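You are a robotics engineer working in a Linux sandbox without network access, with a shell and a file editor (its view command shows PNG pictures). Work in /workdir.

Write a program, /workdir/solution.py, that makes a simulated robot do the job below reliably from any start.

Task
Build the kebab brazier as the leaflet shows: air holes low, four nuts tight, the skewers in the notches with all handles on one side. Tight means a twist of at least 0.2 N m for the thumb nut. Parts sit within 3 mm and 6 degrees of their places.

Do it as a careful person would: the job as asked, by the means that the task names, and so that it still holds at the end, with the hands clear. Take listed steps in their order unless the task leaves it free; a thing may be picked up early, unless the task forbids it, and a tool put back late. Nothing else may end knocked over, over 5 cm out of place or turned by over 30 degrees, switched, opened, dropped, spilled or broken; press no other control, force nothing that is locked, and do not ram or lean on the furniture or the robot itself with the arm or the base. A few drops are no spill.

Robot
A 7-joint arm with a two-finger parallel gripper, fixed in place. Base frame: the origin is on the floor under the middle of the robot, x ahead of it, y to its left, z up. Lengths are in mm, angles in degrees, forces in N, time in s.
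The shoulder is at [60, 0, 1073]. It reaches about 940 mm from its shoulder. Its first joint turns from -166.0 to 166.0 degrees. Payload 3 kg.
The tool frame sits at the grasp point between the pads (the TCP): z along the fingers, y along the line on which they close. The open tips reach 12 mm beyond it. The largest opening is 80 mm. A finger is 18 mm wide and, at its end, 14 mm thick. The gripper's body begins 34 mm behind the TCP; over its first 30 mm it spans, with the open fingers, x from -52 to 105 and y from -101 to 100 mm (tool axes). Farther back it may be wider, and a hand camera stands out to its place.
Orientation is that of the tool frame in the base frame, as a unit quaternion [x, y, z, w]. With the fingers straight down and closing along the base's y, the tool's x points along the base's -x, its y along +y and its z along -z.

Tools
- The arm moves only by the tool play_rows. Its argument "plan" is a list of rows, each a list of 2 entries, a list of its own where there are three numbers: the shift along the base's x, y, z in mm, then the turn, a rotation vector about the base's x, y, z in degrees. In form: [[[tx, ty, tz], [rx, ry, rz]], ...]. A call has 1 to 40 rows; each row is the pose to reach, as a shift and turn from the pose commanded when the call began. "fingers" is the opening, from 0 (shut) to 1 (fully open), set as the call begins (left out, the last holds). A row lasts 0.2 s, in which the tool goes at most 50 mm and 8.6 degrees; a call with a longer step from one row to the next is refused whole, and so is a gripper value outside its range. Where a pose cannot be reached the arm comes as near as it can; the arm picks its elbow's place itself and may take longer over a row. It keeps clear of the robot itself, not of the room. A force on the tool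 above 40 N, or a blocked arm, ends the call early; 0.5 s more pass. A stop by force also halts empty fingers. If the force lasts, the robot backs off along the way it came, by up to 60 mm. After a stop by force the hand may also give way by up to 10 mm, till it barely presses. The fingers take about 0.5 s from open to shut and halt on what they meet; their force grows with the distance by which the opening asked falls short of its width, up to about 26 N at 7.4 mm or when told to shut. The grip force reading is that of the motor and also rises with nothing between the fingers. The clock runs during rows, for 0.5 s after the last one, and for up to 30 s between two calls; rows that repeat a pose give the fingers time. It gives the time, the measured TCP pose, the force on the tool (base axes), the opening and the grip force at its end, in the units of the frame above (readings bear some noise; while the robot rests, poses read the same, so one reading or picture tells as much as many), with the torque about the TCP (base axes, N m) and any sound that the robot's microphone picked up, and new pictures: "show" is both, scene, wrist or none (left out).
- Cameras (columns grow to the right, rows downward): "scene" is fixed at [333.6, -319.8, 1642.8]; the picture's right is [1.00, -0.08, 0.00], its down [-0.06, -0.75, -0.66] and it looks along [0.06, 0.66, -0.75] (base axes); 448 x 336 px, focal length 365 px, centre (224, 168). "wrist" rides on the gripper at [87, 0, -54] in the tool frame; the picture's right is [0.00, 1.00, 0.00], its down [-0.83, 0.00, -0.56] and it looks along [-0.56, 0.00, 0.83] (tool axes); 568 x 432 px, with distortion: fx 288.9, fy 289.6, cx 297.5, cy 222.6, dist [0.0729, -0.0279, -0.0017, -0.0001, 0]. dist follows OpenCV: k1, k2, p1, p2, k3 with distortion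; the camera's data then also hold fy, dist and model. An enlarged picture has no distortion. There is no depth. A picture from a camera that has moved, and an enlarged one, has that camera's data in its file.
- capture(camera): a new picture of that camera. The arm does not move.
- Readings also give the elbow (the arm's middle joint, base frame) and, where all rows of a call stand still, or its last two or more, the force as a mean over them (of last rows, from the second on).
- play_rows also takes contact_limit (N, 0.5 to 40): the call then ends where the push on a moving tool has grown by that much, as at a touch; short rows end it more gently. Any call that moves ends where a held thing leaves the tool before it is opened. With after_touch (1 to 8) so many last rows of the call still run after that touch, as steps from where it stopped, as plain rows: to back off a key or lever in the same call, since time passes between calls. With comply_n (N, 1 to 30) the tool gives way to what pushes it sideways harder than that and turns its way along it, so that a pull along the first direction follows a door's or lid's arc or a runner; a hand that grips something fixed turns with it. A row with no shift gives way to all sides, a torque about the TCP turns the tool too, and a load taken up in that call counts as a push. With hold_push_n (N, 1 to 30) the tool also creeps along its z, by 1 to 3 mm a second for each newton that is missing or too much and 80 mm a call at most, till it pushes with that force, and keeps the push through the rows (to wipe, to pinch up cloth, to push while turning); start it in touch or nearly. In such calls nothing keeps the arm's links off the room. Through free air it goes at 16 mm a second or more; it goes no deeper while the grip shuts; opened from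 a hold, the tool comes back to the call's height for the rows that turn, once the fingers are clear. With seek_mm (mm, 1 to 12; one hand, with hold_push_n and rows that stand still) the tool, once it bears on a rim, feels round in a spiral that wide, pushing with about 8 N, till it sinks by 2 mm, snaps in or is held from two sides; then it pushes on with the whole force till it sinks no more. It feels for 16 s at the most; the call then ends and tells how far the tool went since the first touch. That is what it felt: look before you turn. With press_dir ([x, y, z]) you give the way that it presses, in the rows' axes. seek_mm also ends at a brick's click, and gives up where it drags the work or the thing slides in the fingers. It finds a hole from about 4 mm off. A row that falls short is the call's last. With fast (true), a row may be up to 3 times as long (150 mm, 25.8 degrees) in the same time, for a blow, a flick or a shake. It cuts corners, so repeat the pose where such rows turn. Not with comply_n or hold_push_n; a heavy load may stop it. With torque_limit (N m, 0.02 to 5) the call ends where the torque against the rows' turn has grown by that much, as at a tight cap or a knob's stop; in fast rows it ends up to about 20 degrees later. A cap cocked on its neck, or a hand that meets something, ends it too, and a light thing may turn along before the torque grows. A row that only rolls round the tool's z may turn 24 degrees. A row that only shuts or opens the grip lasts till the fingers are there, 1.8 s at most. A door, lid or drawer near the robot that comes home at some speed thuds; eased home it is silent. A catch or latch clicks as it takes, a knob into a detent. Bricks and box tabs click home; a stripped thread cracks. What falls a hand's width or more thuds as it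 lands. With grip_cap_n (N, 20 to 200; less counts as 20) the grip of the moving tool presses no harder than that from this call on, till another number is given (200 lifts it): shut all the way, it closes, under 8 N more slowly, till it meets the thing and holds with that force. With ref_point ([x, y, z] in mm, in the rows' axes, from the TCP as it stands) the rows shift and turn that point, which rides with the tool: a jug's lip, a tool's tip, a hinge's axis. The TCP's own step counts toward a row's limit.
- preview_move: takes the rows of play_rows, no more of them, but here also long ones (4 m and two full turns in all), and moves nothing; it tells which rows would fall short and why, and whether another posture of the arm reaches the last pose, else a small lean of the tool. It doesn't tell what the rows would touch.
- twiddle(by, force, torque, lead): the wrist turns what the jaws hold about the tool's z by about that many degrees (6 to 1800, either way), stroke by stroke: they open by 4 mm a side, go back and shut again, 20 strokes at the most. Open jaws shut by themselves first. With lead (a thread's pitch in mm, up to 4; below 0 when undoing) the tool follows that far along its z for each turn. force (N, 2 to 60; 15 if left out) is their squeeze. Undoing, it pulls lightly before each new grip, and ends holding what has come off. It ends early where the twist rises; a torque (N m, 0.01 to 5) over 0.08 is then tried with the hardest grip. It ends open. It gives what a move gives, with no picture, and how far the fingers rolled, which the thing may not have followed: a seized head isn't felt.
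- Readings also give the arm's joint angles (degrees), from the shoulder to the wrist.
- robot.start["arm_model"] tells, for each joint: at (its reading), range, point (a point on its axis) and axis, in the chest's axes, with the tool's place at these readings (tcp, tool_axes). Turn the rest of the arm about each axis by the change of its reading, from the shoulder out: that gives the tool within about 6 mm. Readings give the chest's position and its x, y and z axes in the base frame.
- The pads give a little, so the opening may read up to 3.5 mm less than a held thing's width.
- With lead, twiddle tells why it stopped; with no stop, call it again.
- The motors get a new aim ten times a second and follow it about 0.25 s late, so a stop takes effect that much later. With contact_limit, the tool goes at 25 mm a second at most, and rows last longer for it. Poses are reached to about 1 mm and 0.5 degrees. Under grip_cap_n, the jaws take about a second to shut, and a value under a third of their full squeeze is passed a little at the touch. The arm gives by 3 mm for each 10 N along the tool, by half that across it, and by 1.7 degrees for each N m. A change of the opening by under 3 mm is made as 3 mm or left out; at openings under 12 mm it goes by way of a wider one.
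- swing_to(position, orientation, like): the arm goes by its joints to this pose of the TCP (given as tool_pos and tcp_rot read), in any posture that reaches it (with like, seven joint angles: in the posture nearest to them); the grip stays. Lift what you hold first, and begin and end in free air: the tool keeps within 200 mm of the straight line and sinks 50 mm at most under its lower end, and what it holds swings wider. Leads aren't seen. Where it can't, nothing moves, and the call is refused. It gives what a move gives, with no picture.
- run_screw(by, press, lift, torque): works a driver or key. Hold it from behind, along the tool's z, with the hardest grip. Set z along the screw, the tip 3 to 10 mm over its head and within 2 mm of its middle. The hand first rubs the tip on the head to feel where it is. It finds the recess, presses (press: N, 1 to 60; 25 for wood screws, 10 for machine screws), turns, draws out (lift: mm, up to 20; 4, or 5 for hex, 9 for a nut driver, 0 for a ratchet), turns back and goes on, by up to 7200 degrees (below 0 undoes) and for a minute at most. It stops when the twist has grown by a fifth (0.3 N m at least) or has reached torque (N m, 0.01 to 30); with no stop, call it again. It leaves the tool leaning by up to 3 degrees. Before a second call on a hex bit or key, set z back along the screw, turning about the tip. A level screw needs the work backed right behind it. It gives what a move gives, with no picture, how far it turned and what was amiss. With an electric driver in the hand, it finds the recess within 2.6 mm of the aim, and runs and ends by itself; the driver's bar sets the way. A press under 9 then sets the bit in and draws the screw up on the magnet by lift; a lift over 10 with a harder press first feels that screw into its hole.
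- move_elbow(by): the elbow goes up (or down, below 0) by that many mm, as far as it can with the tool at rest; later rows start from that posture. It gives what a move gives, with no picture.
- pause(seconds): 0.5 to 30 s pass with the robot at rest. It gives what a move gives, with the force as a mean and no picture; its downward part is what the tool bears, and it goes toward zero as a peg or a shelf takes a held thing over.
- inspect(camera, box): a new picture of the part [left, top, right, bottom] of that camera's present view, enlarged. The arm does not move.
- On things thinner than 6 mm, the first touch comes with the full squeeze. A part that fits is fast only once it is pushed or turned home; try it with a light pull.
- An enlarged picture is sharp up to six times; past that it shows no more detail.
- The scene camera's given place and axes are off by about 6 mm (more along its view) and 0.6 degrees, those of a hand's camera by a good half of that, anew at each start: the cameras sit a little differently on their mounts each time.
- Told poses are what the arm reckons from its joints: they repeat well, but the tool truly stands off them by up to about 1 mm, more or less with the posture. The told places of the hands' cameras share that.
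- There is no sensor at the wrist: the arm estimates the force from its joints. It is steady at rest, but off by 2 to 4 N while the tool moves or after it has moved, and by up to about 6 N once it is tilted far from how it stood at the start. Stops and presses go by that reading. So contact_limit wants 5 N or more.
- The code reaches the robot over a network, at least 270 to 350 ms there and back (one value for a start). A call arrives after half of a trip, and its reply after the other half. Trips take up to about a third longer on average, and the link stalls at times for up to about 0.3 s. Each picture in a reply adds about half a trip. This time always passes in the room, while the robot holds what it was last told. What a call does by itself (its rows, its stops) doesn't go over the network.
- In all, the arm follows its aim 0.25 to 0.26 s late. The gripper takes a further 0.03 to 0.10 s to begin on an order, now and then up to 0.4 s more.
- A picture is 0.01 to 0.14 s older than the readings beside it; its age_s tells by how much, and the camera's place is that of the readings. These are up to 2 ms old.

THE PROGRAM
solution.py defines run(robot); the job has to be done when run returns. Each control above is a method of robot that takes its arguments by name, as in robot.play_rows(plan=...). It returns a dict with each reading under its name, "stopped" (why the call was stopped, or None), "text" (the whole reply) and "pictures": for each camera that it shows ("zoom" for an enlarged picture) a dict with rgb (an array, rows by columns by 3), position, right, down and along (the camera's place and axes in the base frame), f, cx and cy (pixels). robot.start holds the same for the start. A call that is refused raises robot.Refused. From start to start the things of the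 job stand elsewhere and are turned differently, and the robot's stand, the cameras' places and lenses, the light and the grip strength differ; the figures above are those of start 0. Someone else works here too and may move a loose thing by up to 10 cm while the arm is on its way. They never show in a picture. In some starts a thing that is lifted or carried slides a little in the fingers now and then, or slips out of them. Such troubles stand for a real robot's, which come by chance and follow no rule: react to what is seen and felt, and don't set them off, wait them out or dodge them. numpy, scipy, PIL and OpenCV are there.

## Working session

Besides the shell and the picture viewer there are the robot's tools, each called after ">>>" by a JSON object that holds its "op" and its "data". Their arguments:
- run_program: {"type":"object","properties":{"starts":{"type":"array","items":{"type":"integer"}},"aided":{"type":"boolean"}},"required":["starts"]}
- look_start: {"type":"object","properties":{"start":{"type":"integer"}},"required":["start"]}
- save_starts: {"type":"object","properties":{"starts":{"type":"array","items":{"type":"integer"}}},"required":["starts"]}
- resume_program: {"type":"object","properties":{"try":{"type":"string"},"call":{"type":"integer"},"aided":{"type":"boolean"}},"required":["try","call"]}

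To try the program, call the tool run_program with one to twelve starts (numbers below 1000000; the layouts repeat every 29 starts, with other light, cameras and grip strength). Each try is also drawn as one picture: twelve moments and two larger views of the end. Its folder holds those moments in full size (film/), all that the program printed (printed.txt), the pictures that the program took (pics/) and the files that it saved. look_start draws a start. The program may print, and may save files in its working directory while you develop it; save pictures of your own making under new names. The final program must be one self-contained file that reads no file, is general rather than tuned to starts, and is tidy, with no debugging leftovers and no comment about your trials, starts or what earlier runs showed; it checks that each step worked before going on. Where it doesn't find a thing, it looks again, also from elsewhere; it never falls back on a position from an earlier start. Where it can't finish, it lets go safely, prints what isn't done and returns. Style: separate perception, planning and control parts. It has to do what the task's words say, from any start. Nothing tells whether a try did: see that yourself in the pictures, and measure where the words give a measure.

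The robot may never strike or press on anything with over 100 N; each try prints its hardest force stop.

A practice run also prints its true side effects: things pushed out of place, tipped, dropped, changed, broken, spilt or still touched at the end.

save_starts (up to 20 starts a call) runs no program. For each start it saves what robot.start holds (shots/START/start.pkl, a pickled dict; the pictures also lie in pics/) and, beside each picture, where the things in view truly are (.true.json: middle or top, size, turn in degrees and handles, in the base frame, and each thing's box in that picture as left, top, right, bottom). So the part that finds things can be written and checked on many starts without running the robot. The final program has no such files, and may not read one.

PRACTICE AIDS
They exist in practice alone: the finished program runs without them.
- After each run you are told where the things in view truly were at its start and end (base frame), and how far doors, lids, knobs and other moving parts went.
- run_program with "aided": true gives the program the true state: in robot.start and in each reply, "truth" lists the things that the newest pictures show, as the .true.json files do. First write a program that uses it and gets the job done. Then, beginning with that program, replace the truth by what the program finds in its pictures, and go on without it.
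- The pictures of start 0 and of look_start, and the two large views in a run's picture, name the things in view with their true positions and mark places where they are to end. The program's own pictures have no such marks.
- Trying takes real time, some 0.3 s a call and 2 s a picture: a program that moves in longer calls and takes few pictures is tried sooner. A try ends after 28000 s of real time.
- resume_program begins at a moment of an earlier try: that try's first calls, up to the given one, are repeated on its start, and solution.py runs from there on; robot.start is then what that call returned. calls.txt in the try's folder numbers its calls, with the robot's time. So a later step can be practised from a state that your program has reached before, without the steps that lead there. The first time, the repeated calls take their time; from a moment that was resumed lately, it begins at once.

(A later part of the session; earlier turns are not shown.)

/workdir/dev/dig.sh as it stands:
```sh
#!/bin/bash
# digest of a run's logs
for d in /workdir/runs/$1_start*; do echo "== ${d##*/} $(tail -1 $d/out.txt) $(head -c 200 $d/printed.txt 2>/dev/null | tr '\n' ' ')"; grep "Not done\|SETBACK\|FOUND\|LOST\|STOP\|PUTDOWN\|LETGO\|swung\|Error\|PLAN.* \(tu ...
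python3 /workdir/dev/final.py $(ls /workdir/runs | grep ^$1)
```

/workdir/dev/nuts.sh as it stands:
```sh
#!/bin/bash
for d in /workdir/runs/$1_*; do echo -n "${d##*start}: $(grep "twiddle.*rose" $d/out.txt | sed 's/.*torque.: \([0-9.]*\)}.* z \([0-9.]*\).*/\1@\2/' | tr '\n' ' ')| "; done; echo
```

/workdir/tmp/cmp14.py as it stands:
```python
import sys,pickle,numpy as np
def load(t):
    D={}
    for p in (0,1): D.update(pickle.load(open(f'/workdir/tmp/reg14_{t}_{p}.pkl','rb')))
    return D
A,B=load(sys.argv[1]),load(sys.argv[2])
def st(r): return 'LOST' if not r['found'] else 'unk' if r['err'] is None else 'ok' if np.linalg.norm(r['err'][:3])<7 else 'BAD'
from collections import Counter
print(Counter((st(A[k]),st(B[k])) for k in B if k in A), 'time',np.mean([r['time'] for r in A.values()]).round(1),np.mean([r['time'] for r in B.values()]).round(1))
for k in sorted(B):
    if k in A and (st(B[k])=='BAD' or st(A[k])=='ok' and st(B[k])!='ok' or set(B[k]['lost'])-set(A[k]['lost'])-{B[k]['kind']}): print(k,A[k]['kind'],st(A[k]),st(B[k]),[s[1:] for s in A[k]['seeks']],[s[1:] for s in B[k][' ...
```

>>> {"op": "run_program", "data": {"starts": [213,214,215,216,217,218,219,220,221,222], "aided": true}}

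```text
start 213: the program ran to its end; ended at 1771 s after 565 calls; force stops 0; side effects: none; picture: runs/054_start213/film.png
truly, at the start (base frame, mm): corner post middle [457.0, 560.0, 771.0], turned 115.0 degrees; corner post middle [656.0, 512.0, 771.0], turned -118.0 degrees; corner post middle [502.0, 288.0, 771.0], turned -165.0 degrees; corner post middle [680.0, 473.0, 771.0], turned 61.0 degrees; long plate middle [386.0, 709.0, 775.0], turned -50.0 degrees; short plate middle [313.0, 731.0, 775.0], turned -50.0 degrees; notched rail middle [273.0, 383.0, 749.0], turned 139.0 degrees; long plate middle [418.0, 736.0, 775.0], turned -50.0 degrees; short plate middle [395.0, 633.0, 775.0], turned -50.0 degrees; notched rail middle [227.0, 510.0, 749.0], turned -45.0 degrees; coal grate middle [285.0, 559.0, 766.0], turned -49.0 degrees; short skewer middle [850.0, 217.0, 766.0], turned 144.0 degrees; short skewer middle [740.0, 224.0, 764.0], turned -41.0 degrees; short skewer middle [792.0, 13.0, 746.0], turned 131.0 degrees; short skewer middle [639.0, 260.0, 746.0], turned -49.0 degrees; short skewer middle [840.0, 138.0, 764.0], turned -41.0 degrees
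truly, at the end (base frame, mm): corner post middle [515.0, 536.0, 789.0], turned -45.0 degrees; corner post middle [437.0, 459.0, 789.0], turned 134.0 degrees; corner post middle [599.0, 295.0, 789.0], turned -135.0 degrees; corner post middle [677.0, 372.0, 789.0], turned -45.0 degrees; long plate middle [518.0, 376.0, 788.0], turned -45.0 degrees; short plate middle [476.0, 497.0, 788.0], turned 44.0 degrees; notched rail middle [596.0, 454.0, 829.0], turned 135.0 degrees; long plate middle [596.0, 454.0, 788.0], turned -45.0 degrees; short plate middle [638.0, 334.0, 788.0], turned -135.0 degrees; notched rail middle [517.0, 377.0, 829.0], turned -45.0 degrees; coal grate middle [557.0, 415.0, 784.0], turned -45.0 degrees; short skewer middle [565.0, 371.0, 829.0], turned -45.0 degrees; short skewer middle [487.0, 454.0, 829.0], turned -45.0 degrees; short skewer middle [593.0, 343.0, 829.0], turned -46.0 degrees; short skewer middle [513.0, 426.0, 829.0], turned -45.0 degrees; short skewer middle [540.0, 399.0, 829.0], turned -45.0 degrees

start 214: the program ran to its end; ended at 1763 s after 635 calls; force stops 0; side effects: none; picture: runs/054_start214/film.png
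truly, at the start (base frame, mm): corner post middle [409.0, 271.0, 771.0], turned 82.0 degrees; corner post middle [524.0, 171.0, 771.0], turned -107.0 degrees; corner post middle [451.0, 643.0, 771.0], turned 103.0 degrees; corner post middle [678.0, 482.0, 771.0], turned 85.0 degrees; long plate middle [326.0, 748.0, 775.0], turned -24.0 degrees; short plate middle [251.0, 735.0, 775.0], turned -24.0 degrees; notched rail middle [143.0, 533.0, 749.0], turned -47.0 degrees; long plate middle [343.0, 787.0, 775.0], turned -24.0 degrees; short plate middle [368.0, 684.0, 775.0], turned -24.0 degrees; notched rail middle [189.0, 558.0, 749.0], turned -48.0 degrees; coal grate middle [240.0, 615.0, 766.0], turned -45.0 degrees; short skewer middle [698.0, 345.0, 764.0], turned -55.0 degrees; short skewer middle [786.0, 297.0, 764.0], turned 128.0 degrees; short skewer middle [789.0, 85.0, 746.0], turned -58.0 degrees; short skewer middle [774.0, 236.0, 764.0], turned -55.0 degrees; short skewer middle [799.0, 200.0, 764.0], turned -55.0 degrees
truly, at the end (base frame, mm): corner post middle [565.0, 331.0, 789.0], turned -44.0 degrees; corner post middle [401.0, 493.0, 789.0], turned 135.0 degrees; corner post middle [478.0, 571.0, 789.0], turned 45.0 degrees; corner post middle [642.0, 409.0, 789.0], turned 135.0 degrees; long plate middle [483.0, 410.0, 788.0], turned -45.0 degrees; short plate middle [440.0, 532.0, 788.0], turned -134.0 degrees; notched rail middle [483.0, 411.0, 829.0], turned -44.0 degrees; long plate middle [559.0, 490.0, 788.0], turned -45.0 degrees; short plate middle [604.0, 370.0, 788.0], turned -134.0 degrees; notched rail middle [561.0, 490.0, 829.0], turned -45.0 degrees; coal grate middle [522.0, 451.0, 784.0], turned -45.0 degrees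; short skewer middle [505.0, 434.0, 829.0], turned -46.0 degrees; short skewer middle [533.0, 408.0, 829.0], turned -45.0 degrees; short skewer middle [559.0, 381.0, 829.0], turned -45.0 degrees; short skewer middle [450.0, 486.0, 829.0], turned -45.0 degrees; short skewer middle [478.0, 460.0, 829.0], turned -45.0 degrees

start 215: the program ran to its end; ended at 1687 s after 555 calls; force stops 0; side effects: none; picture: runs/054_start215/film.png
truly, at the start (base frame, mm): corner post middle [449.0, 347.0, 771.0], turned -144.0 degrees; corner post middle [597.0, 647.0, 771.0], turned -10.0 degrees; corner post middle [481.0, 388.0, 771.0], turned 21.0 degrees; corner post middle [355.0, 519.0, 771.0], turned 173.0 degrees; long plate middle [396.0, 726.0, 775.0], turned -55.0 degrees; short plate middle [325.0, 755.0, 775.0], turned -55.0 degrees; notched rail middle [182.0, 549.0, 749.0], turned -40.0 degrees; long plate middle [431.0, 750.0, 775.0], turned -55.0 degrees; short plate middle [398.0, 650.0, 775.0], turned -55.0 degrees; notched rail middle [217.0, 592.0, 749.0], turned -45.0 degrees; coal grate middle [265.0, 656.0, 766.0], turned -41.0 degrees; short skewer middle [728.0, 389.0, 764.0], turned -58.0 degrees; short skewer middle [752.0, 352.0, 764.0], turned -58.0 degrees; short skewer middle [775.0, 315.0, 764.0], turned -58.0 degrees; short skewer middle [838.0, 157.0, 746.0], turned 62.0 degrees; short skewer middle [626.0, 141.0, 746.0], turned 41.0 degrees
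truly, at the end (base frame, mm): corner post middle [596.0, 365.0, 789.0], turned 134.0 degrees; corner post middle [514.0, 607.0, 789.0], turned 44.0 degrees; corner post middle [675.0, 442.0, 789.0], turned -46.0 degrees; corner post middle [436.0, 529.0, 789.0], turned -45.0 degrees; long plate middle [516.0, 448.0, 788.0], turned -45.0 degrees; short plate middle [475.0, 568.0, 788.0], turned 44.0 degrees; notched rail middle [515.0, 447.0, 829.0], turned -46.0 degrees; long plate middle [595.0, 524.0, 788.0], turned -45.0 degrees; short plate middle [636.0, 404.0, 788.0], turned -136.0 degrees; notched rail middle [594.0, 523.0, 829.0], turned -46.0 degrees; coal grate middle [555.0, 486.0, 784.0], turned -46.0 degrees; short skewer middle [540.0, 471.0, 829.0], turned -46.0 degrees; short skewer middle [591.0, 416.0, 829.0], turned -46.0 degrees; short skewer middle [485.0, 523.0, 829.0], turned -45.0 degrees; short skewer middle [565.0, 441.0, 829.0], turned -45.0 degrees; short skewer middle [512.0, 495.0, 829.0], turned -46.0 degrees

start 216: the program ran to its end; ended at 1637 s after 537 calls; force stops 0; side effects: none; picture: runs/054_start216/film.png
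truly, at the start (base frame, mm): corner post middle [347.0, 424.0, 771.0], turned -71.0 degrees; corner post middle [522.0, 368.0, 771.0], turned 55.0 degrees; corner post middle [410.0, 486.0, 771.0], turned -42.0 degrees; corner post middle [356.0, 521.0, 771.0], turned 4.0 degrees; long plate middle [409.0, 716.0, 775.0], turned -45.0 degrees; short plate middle [334.0, 732.0, 775.0], turned -45.0 degrees; notched rail middle [139.0, 574.0, 749.0], turned -44.0 degrees; long plate middle [439.0, 745.0, 775.0], turned -45.0 degrees; short plate middle [424.0, 641.0, 775.0], turned -45.0 degrees; notched rail middle [186.0, 630.0, 749.0], turned -48.0 degrees; coal grate middle [280.0, 650.0, 766.0], turned -44.0 degrees; short skewer middle [701.0, 362.0, 764.0], turned -47.0 degrees; short skewer middle [891.0, 146.0, 746.0], turned -50.0 degrees; short skewer middle [761.0, 298.0, 764.0], turned -47.0 degrees; short skewer middle [791.0, 265.0, 764.0], turned -47.0 degrees; short skewer middle [829.0, 156.0, 746.0], turned 134.0 degrees
truly, at the end (base frame, mm): corner post middle [436.0, 529.0, 789.0], turned -135.0 degrees; corner post middle [678.0, 444.0, 789.0], turned 45.0 degrees; corner post middle [599.0, 366.0, 789.0], turned 45.0 degrees; corner post middle [515.0, 607.0, 789.0], turned 134.0 degrees; long plate middle [518.0, 447.0, 788.0], turned -45.0 degrees; short plate middle [476.0, 568.0, 788.0], turned -135.0 degrees; notched rail middle [518.0, 448.0, 829.0], turned -45.0 degrees; long plate middle [595.0, 525.0, 788.0], turned -45.0 degrees; short plate middle [639.0, 405.0, 788.0], turned -135.0 degrees; notched rail middle [596.0, 524.0, 829.0], turned -45.0 degrees; coal grate middle [558.0, 487.0, 784.0], turned -45.0 degrees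; short skewer middle [595.0, 417.0, 829.0], turned -45.0 degrees; short skewer middle [540.0, 470.0, 829.0], turned -45.0 degrees; short skewer middle [488.0, 525.0, 829.0], turned -45.0 degrees; short skewer middle [514.0, 497.0, 829.0], turned -45.0 degrees; short skewer middle [567.0, 442.0, 829.0], turned -45.0 degrees

start 217: the program ran to its end; ended at 1766 s after 636 calls; force stops 0; side effects: none; picture: runs/054_start217/film.png
truly, at the start (base frame, mm): corner post middle [569.0, 2.0, 771.0], turned 26.0 degrees; corner post middle [591.0, -136.0, 771.0], turned -32.0 degrees; corner post middle [801.0, 142.0, 771.0], turned -15.0 degrees; corner post middle [628.0, -212.0, 771.0], turned 132.0 degrees; long plate middle [808.0, 304.0, 775.0], turned -113.0 degrees; short plate middle [794.0, 379.0, 775.0], turned -113.0 degrees; notched rail middle [502.0, 296.0, 749.0], turned -93.0 degrees; long plate middle [847.0, 288.0, 775.0], turned -113.0 degrees; short plate middle [745.0, 261.0, 775.0], turned -113.0 degrees; notched rail middle [557.0, 198.0, 749.0], turned -94.0 degrees; coal grate middle [650.0, 287.0, 766.0], turned -93.0 degrees; short skewer middle [692.0, -426.0, 765.0], turned -94.0 degrees; short skewer middle [741.0, -291.0, 764.0], turned -92.0 degrees; short skewer middle [740.0, -335.0, 764.0], turned -92.0 degrees; short skewer middle [738.0, -379.0, 764.0], turned -92.0 degrees; short skewer middle [672.0, -525.0, 746.0], turned -109.0 degrees
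truly, at the end (base frame, mm): corner post middle [683.0, 65.0, 789.0], turned 92.0 degrees; corner post middle [793.0, -165.0, 789.0], turned -90.0 degrees; corner post middle [793.0, 65.0, 789.0], turned 0.0 degrees; corner post middle [683.0, -165.0, 789.0], turned -180.0 degrees; long plate middle [684.0, -50.0, 788.0], turned -90.0 degrees; short plate middle [738.0, 65.0, 788.0], turned 0.0 degrees; notched rail middle [683.0, -51.0, 829.0], turned -90.0 degrees; long plate middle [794.0, -50.0, 788.0], turned -90.0 degrees; short plate middle [739.0, -165.0, 788.0], turned 180.0 degrees; notched rail middle [793.0, -50.0, 829.0], turned -90.0 degrees; coal grate middle [738.0, -50.0, 784.0], turned -90.0 degrees; short skewer middle [715.0, -88.0, 829.0], turned -90.0 degrees; short skewer middle [715.0, 26.0, 829.0], turned -90.0 degrees; short skewer middle [715.0, -12.0, 829.0], turned -90.0 degrees; short skewer middle [716.0, -50.0, 829.0], turned -90.0 degrees; short skewer middle [715.0, -126.0, 829.0], turned -7.0 degrees

start 218: the program ran to its end; ended at 1698 s after 578 calls; force stops 0; side effects: none; picture: runs/054_start218/film.png
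truly, at the start (base frame, mm): corner post middle [666.0, 585.0, 771.0], turned 39.0 degrees; corner post middle [652.0, 539.0, 771.0], turned 25.0 degrees; corner post middle [504.0, 367.0, 771.0], turned 0.0 degrees; corner post middle [495.0, 281.0, 771.0], turned 128.0 degrees; long plate middle [409.0, 735.0, 775.0], turned -22.0 degrees; short plate middle [334.0, 720.0, 775.0], turned -22.0 degrees; notched rail middle [180.0, 546.0, 749.0], turned -37.0 degrees; long plate middle [425.0, 774.0, 775.0], turned -22.0 degrees; short plate middle [452.0, 672.0, 775.0], turned -22.0 degrees; notched rail middle [229.0, 577.0, 749.0], turned -44.0 degrees; coal grate middle [253.0, 663.0, 766.0], turned -44.0 degrees; short skewer middle [678.0, 354.0, 764.0], turned -42.0 degrees; short skewer middle [711.0, 325.0, 764.0], turned -42.0 degrees; short skewer middle [744.0, 296.0, 764.0], turned -42.0 degrees; short skewer middle [777.0, 266.0, 764.0], turned -42.0 degrees; short skewer middle [856.0, 99.0, 746.0], turned -67.0 degrees
truly, at the end (base frame, mm): corner post middle [676.0, 446.0, 789.0], turned 137.0 degrees; corner post middle [433.0, 526.0, 789.0], turned -134.0 degrees; corner post middle [509.0, 605.0, 789.0], turned -44.0 degrees; corner post middle [600.0, 366.0, 789.0], turned 136.0 degrees; long plate middle [516.0, 446.0, 788.0], turned -44.0 degrees; short plate middle [471.0, 566.0, 788.0], turned 46.0 degrees; notched rail middle [516.0, 446.0, 829.0], turned -44.0 degrees; long plate middle [593.0, 525.0, 788.0], turned 137.0 degrees; short plate middle [638.0, 406.0, 788.0], turned 47.0 degrees; notched rail middle [592.0, 524.0, 829.0], turned -43.0 degrees; coal grate middle [555.0, 486.0, 784.0], turned -44.0 degrees; short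 skewer middle [539.0, 469.0, 829.0], turned -44.0 degrees; short skewer middle [566.0, 443.0, 829.0], turned -44.0 degrees; short skewer middle [484.0, 521.0, 829.0], turned -44.0 degrees; short skewer middle [511.0, 495.0, 829.0], turned -44.0 degrees; short skewer middle [593.0, 417.0, 829.0], turned -44.0 degrees

start 219: the program ran to its end; ended at 1551 s after 537 calls; force stops 0; side effects: none; picture: runs/054_start219/film.png
truly, at the start (base frame, mm): corner post middle [404.0, 297.0, 771.0], turned 173.0 degrees; corner post middle [488.0, 159.0, 771.0], turned -101.0 degrees; corner post middle [401.0, 229.0, 771.0], turned 47.0 degrees; corner post middle [613.0, 455.0, 771.0], turned -11.0 degrees; long plate middle [313.0, 709.0, 775.0], turned -36.0 degrees; short plate middle [237.0, 712.0, 775.0], turned -36.0 degrees; notched rail middle [102.0, 484.0, 749.0], turned -50.0 degrees; long plate middle [338.0, 743.0, 775.0], turned -36.0 degrees; short plate middle [341.0, 637.0, 775.0], turned -36.0 degrees; notched rail middle [167.0, 516.0, 749.0], turned -52.0 degrees; coal grate middle [215.0, 609.0, 766.0], turned -50.0 degrees; short skewer middle [630.0, 268.0, 764.0], turned -47.0 degrees; short skewer middle [660.0, 236.0, 764.0], turned -47.0 degrees; short skewer middle [690.0, 204.0, 764.0], turned -47.0 degrees; short skewer middle [722.0, 128.0, 768.0], turned -52.0 degrees; short skewer middle [814.0, 51.0, 746.0], turned -70.0 degrees
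truly, at the end (base frame, mm): corner post middle [607.0, 373.0, 789.0], turned 137.0 degrees; corner post middle [528.0, 296.0, 789.0], turned 45.0 degrees; corner post middle [366.0, 459.0, 789.0], turned 135.0 degrees; corner post middle [444.0, 536.0, 789.0], turned 44.0 degrees; long plate middle [447.0, 377.0, 788.0], turned -45.0 degrees; short plate middle [405.0, 499.0, 788.0], turned -135.0 degrees; notched rail middle [447.0, 376.0, 829.0], turned -45.0 degrees; long plate middle [526.0, 455.0, 788.0], turned -45.0 degrees; short plate middle [568.0, 335.0, 788.0], turned -136.0 degrees; notched rail middle [525.0, 455.0, 829.0], turned -45.0 degrees; coal grate middle [486.0, 416.0, 784.0], turned -45.0 degrees; short skewer middle [497.0, 373.0, 829.0], turned -45.0 degrees; short skewer middle [416.0, 454.0, 829.0], turned -45.0 degrees; short skewer middle [443.0, 427.0, 829.0], turned -45.0 degrees; short skewer middle [470.0, 400.0, 829.0], turned -45.0 degrees; short skewer middle [525.0, 347.0, 829.0], turned -45.0 degrees

start 220: the program ran to its end; ended at 1599 s after 578 calls; force stops 0; side effects: none; picture: runs/054_start220/film.png
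truly, at the start (base frame, mm): corner post middle [300.0, 469.0, 771.0], turned -167.0 degrees; corner post middle [435.0, 189.0, 771.0], turned 70.0 degrees; corner post middle [223.0, 511.0, 771.0], turned 11.0 degrees; corner post middle [381.0, 326.0, 771.0], turned -178.0 degrees; long plate middle [379.0, 695.0, 775.0], turned -45.0 degrees; short plate middle [304.0, 710.0, 775.0], turned -45.0 degrees; notched rail middle [121.0, 532.0, 749.0], turned -47.0 degrees; long plate middle [408.0, 724.0, 775.0], turned -45.0 degrees; short plate middle [394.0, 620.0, 775.0], turned -45.0 degrees; notched rail middle [100.0, 638.0, 749.0], turned -51.0 degrees; coal grate middle [236.0, 649.0, 766.0], turned -50.0 degrees; short skewer middle [720.0, 301.0, 764.0], turned -52.0 degrees; short skewer middle [747.0, 266.0, 764.0], turned -52.0 degrees; short skewer middle [573.0, 78.0, 746.0], turned -148.0 degrees; short skewer middle [801.0, 197.0, 764.0], turned -52.0 degrees; short skewer middle [828.0, 162.0, 764.0], turned -52.0 degrees
truly, at the end (base frame, mm): corner post middle [479.0, 572.0, 789.0], turned -134.0 degrees; corner post middle [564.0, 331.0, 789.0], turned 136.0 degrees; corner post middle [401.0, 494.0, 789.0], turned -42.0 degrees; corner post middle [641.0, 409.0, 789.0], turned 133.0 degrees; long plate middle [483.0, 412.0, 788.0], turned -45.0 degrees; short plate middle [439.0, 532.0, 788.0], turned 45.0 degrees; notched rail middle [560.0, 490.0, 829.0], turned -45.0 degrees; long plate middle [561.0, 491.0, 788.0], turned -45.0 degrees; short plate middle [603.0, 370.0, 788.0], turned -135.0 degrees; notched rail middle [482.0, 412.0, 829.0], turned -45.0 degrees; coal grate middle [521.0, 451.0, 784.0], turned -45.0 degrees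; short skewer middle [505.0, 435.0, 829.0], turned -45.0 degrees; short skewer middle [451.0, 489.0, 829.0], turned -45.0 degrees; short skewer middle [560.0, 383.0, 829.0], turned -45.0 degrees; short skewer middle [478.0, 461.0, 829.0], turned -45.0 degrees; short skewer middle [532.0, 408.0, 829.0], turned -45.0 degrees

start 221: the program ran to its end; ended at 1824 s after 639 calls; force stops 0; side effects: none; picture: runs/054_start221/film.png
truly, at the start (base frame, mm): corner post middle [475.0, 769.0, 771.0], turned 8.0 degrees; corner post middle [620.0, 626.0, 771.0], turned 62.0 degrees; corner post middle [421.0, 583.0, 771.0], turned -104.0 degrees; corner post middle [505.0, 266.0, 771.0], turned 51.0 degrees; long plate middle [361.0, 746.0, 775.0], turned -45.0 degrees; short plate middle [286.0, 762.0, 775.0], turned -45.0 degrees; notched rail middle [168.0, 545.0, 749.0], turned -46.0 degrees; long plate middle [391.0, 775.0, 775.0], turned -45.0 degrees; short plate middle [376.0, 671.0, 775.0], turned -45.0 degrees; notched rail middle [214.0, 608.0, 749.0], turned -45.0 degrees; coal grate middle [275.0, 648.0, 766.0], turned -44.0 degrees; short skewer middle [706.0, 373.0, 764.0], turned -56.0 degrees; short skewer middle [730.0, 337.0, 764.0], turned -56.0 degrees; short skewer middle [755.0, 300.0, 764.0], turned -56.0 degrees; short skewer middle [780.0, 264.0, 764.0], turned -56.0 degrees; short skewer middle [803.0, 130.0, 746.0], turned -86.0 degrees
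truly, at the end (base frame, mm): corner post middle [515.0, 606.0, 789.0], turned -45.0 degrees; corner post middle [678.0, 444.0, 789.0], turned 135.0 degrees; corner post middle [437.0, 529.0, 789.0], turned -136.0 degrees; corner post middle [600.0, 366.0, 789.0], turned 45.0 degrees; long plate middle [518.0, 446.0, 788.0], turned -45.0 degrees; short plate middle [476.0, 567.0, 788.0], turned 45.0 degrees; notched rail middle [518.0, 447.0, 829.0], turned -45.0 degrees; long plate middle [596.0, 524.0, 788.0], turned -45.0 degrees; short plate middle [639.0, 405.0, 788.0], turned -135.0 degrees; notched rail middle [596.0, 525.0, 829.0], turned -45.0 degrees; coal grate middle [558.0, 486.0, 784.0], turned -45.0 degrees; short skewer middle [540.0, 470.0, 829.0], turned -45.0 degrees; short skewer middle [595.0, 416.0, 829.0], turned -45.0 degrees; short skewer middle [486.0, 523.0, 829.0], turned -45.0 degrees; short skewer middle [514.0, 497.0, 829.0], turned -45.0 degrees; short skewer middle [568.0, 444.0, 829.0], turned -45.0 degrees

start 222: the program ran to its end; ended at 1517 s after 550 calls; force stops 0; side effects: none; picture: runs/054_start222/film.png
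truly, at the start (base frame, mm): corner post middle [402.0, 411.0, 771.0], turned -27.0 degrees; corner post middle [456.0, 288.0, 771.0], turned 173.0 degrees; corner post middle [781.0, 355.0, 771.0], turned -75.0 degrees; corner post middle [471.0, 349.0, 771.0], turned -28.0 degrees; long plate middle [420.0, 666.0, 775.0], turned -58.0 degrees; short plate middle [350.0, 698.0, 775.0], turned -58.0 degrees; notched rail middle [175.0, 487.0, 749.0], turned -44.0 degrees; long plate middle [455.0, 689.0, 775.0], turned -58.0 degrees; short plate middle [418.0, 590.0, 775.0], turned -58.0 degrees; notched rail middle [250.0, 485.0, 749.0], turned -41.0 degrees; coal grate middle [298.0, 575.0, 766.0], turned -53.0 degrees; short skewer middle [733.0, 221.0, 764.0], turned -45.0 degrees; short skewer middle [764.0, 190.0, 764.0], turned -45.0 degrees; short skewer middle [837.0, 184.0, 764.0], turned 135.0 degrees; short skewer middle [826.0, 128.0, 764.0], turned -45.0 degrees; short skewer middle [850.0, 25.0, 746.0], turned -50.0 degrees
truly, at the end (base frame, mm): corner post middle [472.0, 423.0, 789.0], turned -135.0 degrees; corner post middle [549.0, 501.0, 789.0], turned 44.0 degrees; corner post middle [713.0, 339.0, 789.0], turned 135.0 degrees; corner post middle [634.0, 260.0, 789.0], turned -45.0 degrees; long plate middle [553.0, 342.0, 788.0], turned -45.0 degrees; short plate middle [511.0, 463.0, 788.0], turned -135.0 degrees; notched rail middle [553.0, 341.0, 829.0], turned -45.0 degrees; long plate middle [631.0, 420.0, 788.0], turned -45.0 degrees; short plate middle [674.0, 300.0, 788.0], turned -135.0 degrees; notched rail middle [631.0, 418.0, 829.0], turned -45.0 degrees; coal grate middle [592.0, 380.0, 784.0], turned -45.0 degrees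; short skewer middle [550.0, 392.0, 829.0], turned -45.0 degrees; short skewer middle [523.0, 418.0, 829.0], turned -45.0 degrees; short skewer middle [629.0, 310.0, 829.0], turned -45.0 degrees; short skewer middle [576.0, 364.0, 829.0], turned -45.0 degrees; short skewer middle [603.0, 337.0, 829.0], turned -45.0 degrees
```

```bash
cd /workdir && bash dev/dig.sh 054; bash dev/nuts.sh 054; cat tmp/reg14_v2.log; python3 tmp/cmp14.py v1 v2
```

```text
== 054_start213 1770 END cpu 72 
1536   FOUND skewer [167. -50.   6.] tilt 2 None ERR [-0.7  2.  -0.1] yaw 0.6 tilt 2/15
1704   FOUND skewer [ 38. -24.  89.] tilt 0 base ERR [ 1.   0.6 -0.1] yaw -0.4 tilt 0/0
== 054_start214 1763 END cpu 100 
 233 PLAN #119 tow long plate [-347.   71.    5.] -> [-340.   53.    5.] w3 x0 p0 r2>p0 r2 t2 cost 15 open 23.0 16.0
 349 SETBACK #176 the long plate slipped out [array([-200.,    2.,  158.])]
 370   FOUND long plate [-210.   16.   44.] tilt 8 None ERR [ 0.  -0.8  0.4] yaw 0.0 tilt 8/8
== 054_start215 1686 END cpu 70 
== 054_start216 1636 END cpu 61 
== 054_start217 1766 END cpu 96 
1673 SETBACK #585 the skewer slipped out [array([ 434., -111.,   38.])]
1698   FOUND skewer [470. -89.   6.] tilt 2 None ERR [ 0.9  1.4 -1.1] yaw 179.3 tilt 2/136
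== 054_start218 1698 END cpu 72 
 237 PLAN #121 tow long plate [-280.   70.    5.] -> [-264.   33.    5.] w3 x0 p0 r5>p0 r5 t4 cost 34 open 23.0 16.0
== 054_start219 1550 END cpu 61 
== 054_start220 1598 END cpu 77 
== 054_start221 1823 END cpu 92 
 377 PLAN #179 tow long plate [-321.   44.    5.] -> [-322.   19.    5.] w3 x0 p-13 r0>p-13 r0 t0 cost 17 open 18.0 16.0
== 054_start222 1516 END cpu 63 
054 213 lo 0.9 0.2 | sh 0.4 0.4 | gr 0.4,-0.4 | ra 0.2 0.9 | sk -0.7,-1.6 -0.6,1.3 0.9,-1.3 -0.4,0.1 -0.2,0.3
054 214 lo 2.0 1.4 | sh 0.9 1.0 | gr 0.4,0.4 | ra 1.2 1.2 | sk 0.2,0.3 0.4,1.5 -0.1,0.5 0.5,-1.3 0.7,-0.2
054 215 lo 0.7 0.5 | sh 0.3 0.6 | gr -0.4,-0.0 | ra 1.0 1.4 | sk -0.1,2.8 -1.1,0.8 0.3,-0.2 0.8,-0.3 1.1,-0.5
054 216 lo 0.9 1.2 | sh 0.7 1.0 | gr 0.4,1.1 | ra 0.7 1.5 | sk 0.0,1.8 -0.3,0.3 0.0,2.3 0.2,1.0 0.6,-0.3
054 217 lo 1.0 1.0 | sh 0.1 1.0 | gr 0.0,0.0 | ra 1.0 0.1 | sk 0.0,1.0 0.0,1.0 0.0,1.0 0.0,2.0 0.0,1.0
054 218 lo 0.5 0.8 | sh 0.9 0.5 | gr 0.2,0.5 | ra 0.5 1.6 | sk 0.4,1.2 -0.2,1.0 0.7,0.8 0.2,0.6 -0.7,0.9
054 219 lo 0.3 0.8 | sh 1.4 0.9 | gr -0.2,-0.2 | ra 1.3 0.4 | sk 0.1,1.3 -0.5,1.0 -0.3,1.1 -0.1,1.2 0.3,2.8
054 220 lo 1.1 1.2 | sh 1.5 0.8 | gr 0.2,-0.5 | ra 0.7 1.0 | sk 0.2,0.8 -0.2,0.8 -0.1,3.0 0.7,0.1 0.4,0.9
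054 221 lo 1.5 1.2 | sh 0.6 0.2 | gr 0.5,0.2 | ra 0.7 0.4 | sk -0.9,0.1 0.2,0.8 -0.6,-0.5 -0.4,0.9 -0.7,1.5
054 222 lo 0.6 0.6 | sh 1.3 0.9 | gr 0.5,-0.5 | ra 1.0 1.8 | sk 0.3,2.3 0.8,1.7 0.1,-0.0 0.5,0.8 0.7,0.8
213: 0.3@113.8 0.3@112.6 0.3@115.3 0.3@115.6 | 214: 0.3@112.7 0.3@113.5 0.3@111.9 0.3@114.1 | 215: 0.3@113.2 0.3@113.7 0.3@113.3 0.3@113.6 | 216: 0.3@113.1 0.3@112.4 0.3@112.8 0.3@112.1 | 217: 0.3@113.5 0.3@112.7 0.3@113.4 0.3@111.3 | 218: 0.3@111.7 0.3@112.4 0.3@112.9 0.3@112.8 | 219: 0.3@112.2 0.3@112.4 0.3@112.5 0.3@112.5 | 220: 0.3@114.1 0.3@113.7 0.3@113.3 0.3@114.1 | 221: 0.3@113.0 0.3@113.5 0.3@113.5 0.3@112.7 | 222: 0.3@113.3 0.3@110.9 0.3@110.9 0.3@109.6 | Traceback (most recent call last):
  File "/workdir/tmp/cmp14.py", line 6, in <module>
    A,B=load(sys.argv[1]),load(sys.argv[2])
                          ~~~~^^^^^^^^^^^^^
  File "/workdir/tmp/cmp14.py", line 4, in load
    for p in (0,1): D.update(pickle.load(open(f'/workdir/tmp/reg14_{t}_{p}.pkl','rb')))
                                         ~~~~^^^^^^^^^^^^^^^^^^^^^^^^^^^^^^^^^^^^^^^^
FileNotFoundError: [Errno 2] No such file or directory: '/workdir/tmp/reg14_v2_1.pkl'
```

```bash
cd /workdir && cat dev/dig.sh; ls dev; grep -n "23.5\|SKEWER" src/20_parts.py src/90_builder.py src/55_grips.py src/80_handler.py
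```

```text
#!/bin/bash
# digest of a run's logs
for d in /workdir/runs/$1_start*; do echo "== ${d##*/} $(tail -1 $d/out.txt) $(head -c 200 $d/printed.txt 2>/dev/null | tr '\n' ' ')"; grep "Not done\|SETBACK\|FOUND\|LOST\|STOP\|PUTDOWN\|LETGO\|swung\|Error\|PLAN.* \(turn\|tow\)" $d/out.txt | grep -v "sank and bears\|left the tool" | cut -c1-130; done
python3 /workdir/dev/final.py $(ls /workdir/runs | grep ^$1)
build.py
core.py
core_old.py
dig.sh
ed.py
final.py
lib0.py
meas.py
meas2.py
multi.py
nuts.sh
off.py
par.sh
par2.sh
rec.py
res.sh
sdig.sh
sum.py
tail_dragtest.py
tail_drops.py
tail_e1.py
tail_e2.py
tail_e3.py
tail_e4.py
tail_e5.py
tail_e6.py
tail_e7.py
tail_edge.py
tail_k.py
tail_log.py
tail_notight.py
tail_plates.py
tail_resume.py
tail_rolltest.py
tail_s.py
tail_stress.py
tail_survey.py
tail_t.py
tail_x.py
src/20_parts.py:72:    tray = Solid.of((both(130.6), both(71), (13.7, 23.5)))
src/20_parts.py:76:        (both(130.6), (side * 67.5, side * 71)[::side], (0, 23.5)),
src/20_parts.py:77:        ((side * 127, side * 130.6)[::side], both(71), (0, 23.5)))])
src/20_parts.py:172:BASE, POST, GRATE, RAIL, NUT, SKEWER = base_kind(), post_kind(), grate_kind(), rail_kind(), nut_kind(), skewer_kind()
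src/20_parts.py:180:SKEWER_OFFSET = 24.0
src/20_parts.py:187:         SKEWER: [level_pose(NOTCH_PITCH * notch, -SKEWER_OFFSET, POST_TOP + 9, 90) for notch in range(-2, 3)]}
src/90_builder.py:83:        for thing in self.scene.of_kind(NUT, SKEWER):
src/90_builder.py:87:            elif thing.kind is SKEWER and distance(fit.pose, thing.pose) > TOLERANCE:
src/90_builder.py:89:        return not self.scene.doubtful and not self.scene.loose(SKEWER)
src/55_grips.py:55:         SKEWER: grips(16, [(-70, -6, 0), (-90, -6, 5), (-105, -6, 10)], PITCHES, (0, 10, -10, 20, -20), (0, 180))
src/55_grips.py:74:         SKEWER: [halt(SKEWER, 0, SKEWER.stances[0])],
src/80_handler.py:11:    SEEN_AGAIN = {GRATE: 0.8, RAIL: 0.8, SKEWER: 0.6}
src/80_handler.py:128:        if self.held.kind is SKEWER:
src/80_handler.py:242:        search = 6 if thing.kind is SKEWER or thing.carrier is self.scene.rack else 4
src/80_handler.py:249:            self.scene.doubt(thing if thing.kind in (GRATE, SKEWER) else self.scene.base)
src/80_handler.py:268:        tool = downward(transform(skewer.pose, (SKEWER_OFFSET, 0, 14.5)), yaw_of(self.arm.aim))
src/80_handler.py:284:        if plan.action is SEAT and thing.kind is SKEWER and thing.fallen:
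```

```bash
cd /workdir && cat src/80_handler.py
```

```text
# ----------------------------------------------------------------------------
# Control: taking things and setting them down
# ----------------------------------------------------------------------------

class Handler:
    """Carries out plans, and keeps the scene up to date as it does."""

    HOVER = ROD_TOP + 9
    LOW_HOVER = 25.0
    SEEN = 0.35
    SEEN_AGAIN = {GRATE: 0.8, RAIL: 0.8, SKEWER: 0.6}
    SEATED = 4.5
    HANGING = 3.2
    ASTRAY = 2.5
    OFFSETS = [(0, 0), (0, 0), (0, 1.6), (0, -1.6), (2, 0), (-2, 0)]
    SLOT_OFFSETS = [(0, across) for across in (0, 0, 1.4, -1.4, 2.8, -2.8, 4.2, -4.2)]
    TWISTS = (0.3, 0.3, 0.3, 0.3, 0.25, 0.22)

    def __init__(self, arm, eye, planner):
        self.arm = arm
        self.eye = eye
        self.planner = planner
        self.scene = planner.scene
        self.held = None
        self.in_hand = np.eye(4)

    @property
    def load(self):
        return NOTHING if self.held is None else self.held.kind.solid.at(self.in_hand)

    def check_hold(self):
        if self.held is not None:
            self.held.pose = self.arm.pose @ self.in_hand
            if self.arm.opening < 1.0:
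                thing, self.held = self.held, None
                thing.fallen = True
                raise Setback(f"the {thing.kind.name} slipped out", thing)

    def slide(self, tool, speed=120.0, **options):
        self.arm.slide(tool, speed, **options)
        self.check_hold()

    def rise(self):
        if self.planner.aloft(self.arm.aim, self.load)[2, 3] > self.arm.aim[2, 3] + 1:
            if self.held is None and not is_under(self.arm.aim, backed(self.arm.aim, APPROACH)):
                self.slide(backed(self.arm.aim, APPROACH), 60)
            self.slide(self.planner.aloft(self.arm.aim, self.load))

    def travel(self, tool):
        for stop in self.planner.route(self.arm.joints, tool, self.load, self.arm.opening):
            self.arm.swing(stop)
            self.check_hold()
            if self.arm.stopped:
                raise Setback("the arm was stopped on its way")

    def carry(self, tool):
        """Take the held thing to a pose: low over the table, or else by the arm's joints."""
        way = self.planner.low_way(self.arm.joints, tool, self.load, self.arm.opening)
        if way is not None:
            self.slide(shift(z=way[0][2, 3] - self.arm.aim[2, 3]) @ self.arm.aim)
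            self.arm.trace(way[1:] + way[-1:])
            self.check_hold()
        if way is None or self.arm.stopped or np.abs(self.arm.joints - self.arm.kinematics.solve(tool)).max() > 35:
            self.rise()
            self.travel(self.planner.aloft(tool, self.load))
        self.slide(tool)

    def sight(self, thing, search, before=None):
        """Update a thing's pose from a new picture; gives how well it shows. It should show about as well as before."""
        view = self.eye.look()
        if thing.carrier is self.scene.rack:
            self.watch_carrier(thing.carrier, view)
        fit = track_standing(self.scene, thing, [view], search)
        if fit.support < self.SEEN or fit.count < 15:
            raise Setback(f"the {thing.kind.name} is not where it was", thing)
        self.scene.move(thing, fit.pose)
        if before is not None and thing.kind in self.SEEN_AGAIN and (
                fit.support < before * self.SEEN_AGAIN[thing.kind] or end_support(self.scene, thing, view) < self.SEEN):
            raise Setback(f"the {thing.kind.name} seems to have been moved", thing)
        return fit.support

    def reach(self, plan):
        """Bring the open fingers round a thing; gives the pose that they are to have there."""
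        thing, grip = plan.thing, plan.grip
        on_thing = inverse(thing.pose) @ plan.pick.tool
        self.travel(self.planner.aloft(backed(plan.pick.tool, APPROACH), thing.kind.solid.at(inverse(grip.tool))))
        support = self.sight(thing, 7)
        self.slide(backed(thing.pose @ on_thing, APPROACH), opening=plan.pick.opening)
        self.sight(thing, 3, None if thing.failed_grips else support)
        tool = plan.pick.tool if plan.action is TIGHTEN else thing.pose @ on_thing
        self.slide(backed(tool, APPROACH - 10))
        self.slide(backed(tool, -grip.sink), 40, contact_limit=8)
        if distance(self.arm.pose, tool) > 4:
            raise Setback(f"the hand did not get round the {thing.kind.name}", thing)
        if self.arm.stopped and not grip.sink:
            self.slide(backed(self.arm.aim, 1.5))
        if thing.kind is RAIL and not (thing.fallen or thing.failed_grips) and has_slid(thing, self.eye.look()):
            raise Setback("the rail seems to have been moved", thing)
        return tool

    def grasp(self, plan):
        tool, width = self.reach(plan), plan.grip.width
        if plan.grip.sink:
            self.arm.pinch()
        else:
            self.arm.set_opening(0)
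        if not max(0.6 * width - 0.5, width - 6) < self.arm.opening < width + 2.5:
            self.slide(backed(self.arm.aim, plan.grip.sink))
            self.arm.set_opening(plan.pick.opening)
            raise Setback(f"the fingers did not close on the {plan.thing.kind.name}", plan.thing)
        miss = transform(inverse(self.arm.pose), tool[:3, 3])
        self.in_hand = shift(miss[0], 0, miss[2]) @ inverse(plan.grip.tool)

    def lift(self, thing):
        self.scene.things.remove(thing)
        self.held, thing.carrier, thing.stand = thing, None, thing.pose
        self.slide(shift(z=22) @ self.arm.aim, 40)

    def view_load(self):
        kind, corners = self.held.kind, np.vstack(self.load.corners())
        if kind in (GRATE, RAIL) or self.arm.opening > 40:
            return self.eye.look()
        shown = corners[corners[:, 0] > -15] if kind in PLATES else corners
        return self.eye.look_closely(transform(self.arm.pose, shown))

    def watch_load(self):
        """Take note of how the held thing lies between the pads; gives by how many degrees it has swung."""
        if self.held.kind is SKEWER:
            return 0.0
        fit = track_held(self.scene, self.held, self.view_load(), self.arm.pose)
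        if fit.support < 0.55 or fit.count < 15:
            return 0.0
        before, self.in_hand = self.in_hand, inverse(self.arm.pose) @ fit.pose
        self.check_hold()
        return rotation_between(before, self.in_hand)[1]

    def watch_carrier(self, carrier, view):
        """Where the base or the rack seems to stand from here."""
        track, sure = (track_base, 0.75) if carrier is self.scene.base else (track_holder, 0.6)
        fit = track(self.scene, carrier, [view], carrier.pose, self.load.at(self.arm.pose))
        if fit.tried > 60 and fit.support < 0.2:
            raise Setback(f"the {carrier.kind.name} is not where it was", carrier)
        if fit.count < 40 or fit.support < sure:
            return carrier.pose
        if distance(fit.pose, carrier.pose) > 1.8 or angle(fit.pose, carrier.pose) > 0.6:
            self.scene.move(carrier, fit.pose)
        return fit.pose

    def hoisted(self, tool, level):
        """The pose straight over or under another in which the load's lowest point is at a level."""
        return shift(z=level - lowest(self.load.at(tool))) @ tool

    def hover(self, place, offset, level):
        """Hold the thing over a place, moved along and across it; gives the tool's pose down there."""
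        tool = place @ inverse(self.in_hand)
        tool = pose(offset[0] * np.cross(UP, place[:3, 1]) + offset[1] * place[:3, 1]) @ tool
        self.slide(self.hoisted(tool, level))
        return tool

    def lower(self, tool, push):
        """Go down till the held thing meets something; gives how far over the goal that was."""
        self.slide(shift(z=-2.5) @ tool, 30, contact_limit=push)
        return self.arm.pose[2, 3] - tool[2, 3]

    def enter(self, tool):
        """Start a plate into its posts; tells whether it went. An end that catches swings it without being felt."""
        inside = shift(z=WALL - 7) @ tool
        if self.lower(inside, 6) > 0 and self.lower(inside, 11) > 2:
            return False
        return not has_swung(self.held, self.view_load(), self.arm.pose)

    def urge(self, tool, reach):
        """Go on from a touch short of a seat, feeling about on a rod's tip; tells whether the thing got there."""
        for _ in range(3):
            start = self.arm.pose[2, 3]
            if self.held.kind in (POST, RAIL, NUT) and self.held.pose[2, 3] > self.scene.table + ROD_SHOULDER - 4:
                self.arm.feel(3)
                self.check_hold()
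            else:
                self.lower(tool, 11)
            if self.arm.pose[2, 3] - tool[2, 3] < reach or self.arm.pose[2, 3] > start - 2:
                break
        return self.arm.pose[2, 3] - tool[2, 3] < reach

    def insert(self, place, carrier):
        """Lower the held thing to a place, trying round it for the way in."""
        kind, seating, along = self.held.kind, carrier is self.scene.base, 0.0
        reach = self.SEATED + (5.5 if kind in PLATES or seating and kind is NUT else 0)
        level = self.scene.table + self.HOVER if carrier else lowest(kind.solid.at(place)) + self.LOW_HOVER
        offsets = self.OFFSETS if seating else self.SLOT_OFFSETS if carrier else [(0, 0)]
        for attempt, offset in enumerate(np.array(offsets)):
            tool = self.hover(place, offset + (along, 0), level)
            swing = self.watch_load()
            if attempt and seating and kind in PLATES and abs(swing) > 2.5:
                along = -np.sign(swing * tool[:3, 1] @ place[:3, 1])
            tool = self.hover(place, offset + (along, 0), level)
            if not (seating and kind in PLATES) or self.enter(tool):
                if self.lower(tool, 6) < reach or seating and self.urge(tool, reach):
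                    return
            self.slide(self.hoisted(self.arm.aim, level))
        raise Setback(f"the {kind.name} does not go in", *filter(None, [carrier]))

    def deliver(self, hold, carrier):
        thing, place = self.held, hold.frame
        self.carry(self.planner.aloft(hold.tool, self.load) if carrier else shift(z=self.LOW_HOVER) @ hold.tool)
        if carrier is not None:
            on_carrier, view = inverse(carrier.pose) @ place, self.eye.look()
            place = self.watch_carrier(carrier, view) @ on_carrier
            if thing.kind in PLATES and carrier is self.scene.base:
                place = track_slots(self.scene, place, view, self.load.at(self.arm.pose))
        self.insert(place, carrier)
        self.release(hold.opening)
        thing.pose = pose(thing.pose[:3, 3], place[:3, :3]) if thing.kind is NUT else place
        thing.carrier = carrier

    def release(self, opening):
        self.scene.things.append(self.held)
        self.held = None
        self.arm.set_opening(opening)

    def let_go(self):
        """Set the held thing down on whatever lies under it."""
        self.lower(self.hoisted(self.arm.aim, self.scene.table), 8)
        self.release(self.arm.opening + 12)

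    def put_down(self):
        """Be rid of the held thing: where it came from, else wherever there is room."""
        self.rise()
        self.watch_load()
        for hold, carrier in islice(self.planner.refuges(self.held, inverse(self.in_hand)), 3):
            try:
                self.deliver(hold, carrier)
                return
            except Setback as setback:
                self.scene.doubt(*setback.suspects)
                if self.held is None:
                    raise
        self.let_go()

    def inspect(self, thing):
        """Check that a thing has stayed where it was let go of. If one on a rod has not, the base has moved."""
        search = 6 if thing.kind is SKEWER or thing.carrier is self.scene.rack else 4
        fit = track_standing(self.scene, thing, [self.eye.look()], search)
        if fit.support < self.SEEN:
            raise Setback(f"the {thing.kind.name} did not stay in place", thing)
        if thing.carrier is not self.scene.base:
            thing.pose = fit.pose
        elif distance(fit.pose, thing.pose) > self.ASTRAY:
            self.scene.doubt(thing if thing.kind in (GRATE, SKEWER) else self.scene.base)

    def press_home(self, rail):
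        """Press a rail down toward each end, which may hang on its rod's shoulder; tells whether both are down."""
        over, gaps = shift(z=22) @ self.arm.aim, []
        self.slide(over)
        self.arm.set_opening(0)
        for x in both(1.5 * NOTCH_PITCH):
            ready = pose(x * rail.pose[:3, 0]) @ over
            tool = shift(z=rail.pose[2, 3] + RAIL.size[2] - lowest(finger_solid(0).at(ready))) @ ready
            self.slide(ready)
            if self.lower(tool, 8) > self.HANGING:
                self.arm.feel(3)
            gaps.append(self.arm.pose[2, 3] - tool[2, 3])
            self.slide(ready)
        return max(gaps) < self.HANGING

    def roll_flat(self, skewer):
        """Rub the fingertips across the blade of a skewer that has fallen; it may be wedged on edge in its notches."""
        tool = downward(transform(skewer.pose, (SKEWER_OFFSET, 0, 14.5)), yaw_of(self.arm.aim))
        self.slide(self.planner.aloft(tool), opening=0)
        self.slide(shift(z=12) @ tool)
        self.lower(tool, 6)
        self.arm.rub(5 * skewer.pose[:3, 1])
        self.rise()

    def transfer(self, plan):
        thing = plan.thing
        self.grasp(plan)
        self.lift(thing)
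        self.deliver(plan.place, plan.outcome.carrier)
        if plan.action is SEAT and thing.kind is RAIL and not self.press_home(thing):
            thing.carrier = None
            raise Setback("a rail does not lie flat")
        self.rise()
        if plan.action is SEAT and thing.kind is SKEWER and thing.fallen:
            self.roll_flat(thing)
        if plan.action is TURN:
            thing.pose = plan.outcome.pose
            self.scene.doubt(thing)
        else:
            thing.fallen = False
            self.inspect(thing)

    def tow(self, plan):
        self.grasp(plan)
        start = self.arm.pose
        self.slide(pose((plan.place.tool - plan.pick.tool)[:3, 3]) @ self.arm.aim, 20, contact_limit=20)
        self.scene.move(self.scene.rack, pose((self.arm.pose - start)[:3, 3] * (1, 1, 0)) @ self.scene.rack.pose)
        self.scene.doubt(self.scene.rack)
        self.arm.set_opening(plan.place.opening)
        self.rise()

    def drag(self, plan):
        self.reach(plan)
        self.arm.rub((plan.place.tool - plan.pick.tool)[:3, 3])
        plan.thing.pose, plan.thing.fallen = plan.outcome.pose, True
        self.scene.doubt(plan.thing)
        self.rise()

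    def is_raised(self, seat):
        """Whether a nut looks more as if it stood at the top of its thread than in its seat."""
        views, scene = [self.eye.look()], self.scene.supposing(self.scene.of_kind(NUT))
        high, low = (track_standing(scene, Thing(NUT, shift(z=rise) @ seat), views, 2) for rise in (NUT_TRAVEL, 0))
        return high.count > low.count

    def tighten(self, plan):
        """Screw a nut down till the twist rises; last with less twist, in case the jaws slip before that."""
        nut = plan.thing
        self.reach(plan)
        seat = min((self.scene.base.pose @ each for each in SEATS[NUT]), key=lambda each: distance(each, nut.pose))
        height, lowest_grip = self.arm.pose[2, 3], (seat @ plan.grip.tool)[2, 3] + 1
        for twist in self.TWISTS:
            self.arm.twiddle(by=1800, lead=1, torque=twist)
            nut.tight = "torque" in (self.arm.stopped or "")
            if nut.tight:
                break
            height = max(height - NUT_TRAVEL / 2, lowest_grip)
            self.slide(downward((*plan.pick.tool[:2, 3], height), yaw_of(self.arm.pose)), 40)
        self.rise()
        if not nut.tight and self.is_raised(seat):
            nut.carrier = None
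            raise Setback("a nut does not catch on its thread")
        nut.pose = seat
        if not nut.tight:
            raise Setback("a nut does not come tight", nut)
        self.inspect(nut)

    def carry_out(self, plan):
        try:
            {TOW: self.tow, DRAG: self.drag, TIGHTEN: self.tighten}.get(plan.action, self.transfer)(plan)
        except Setback:
            plan.thing.failed_grips.append(plan.grip)
            raise
```

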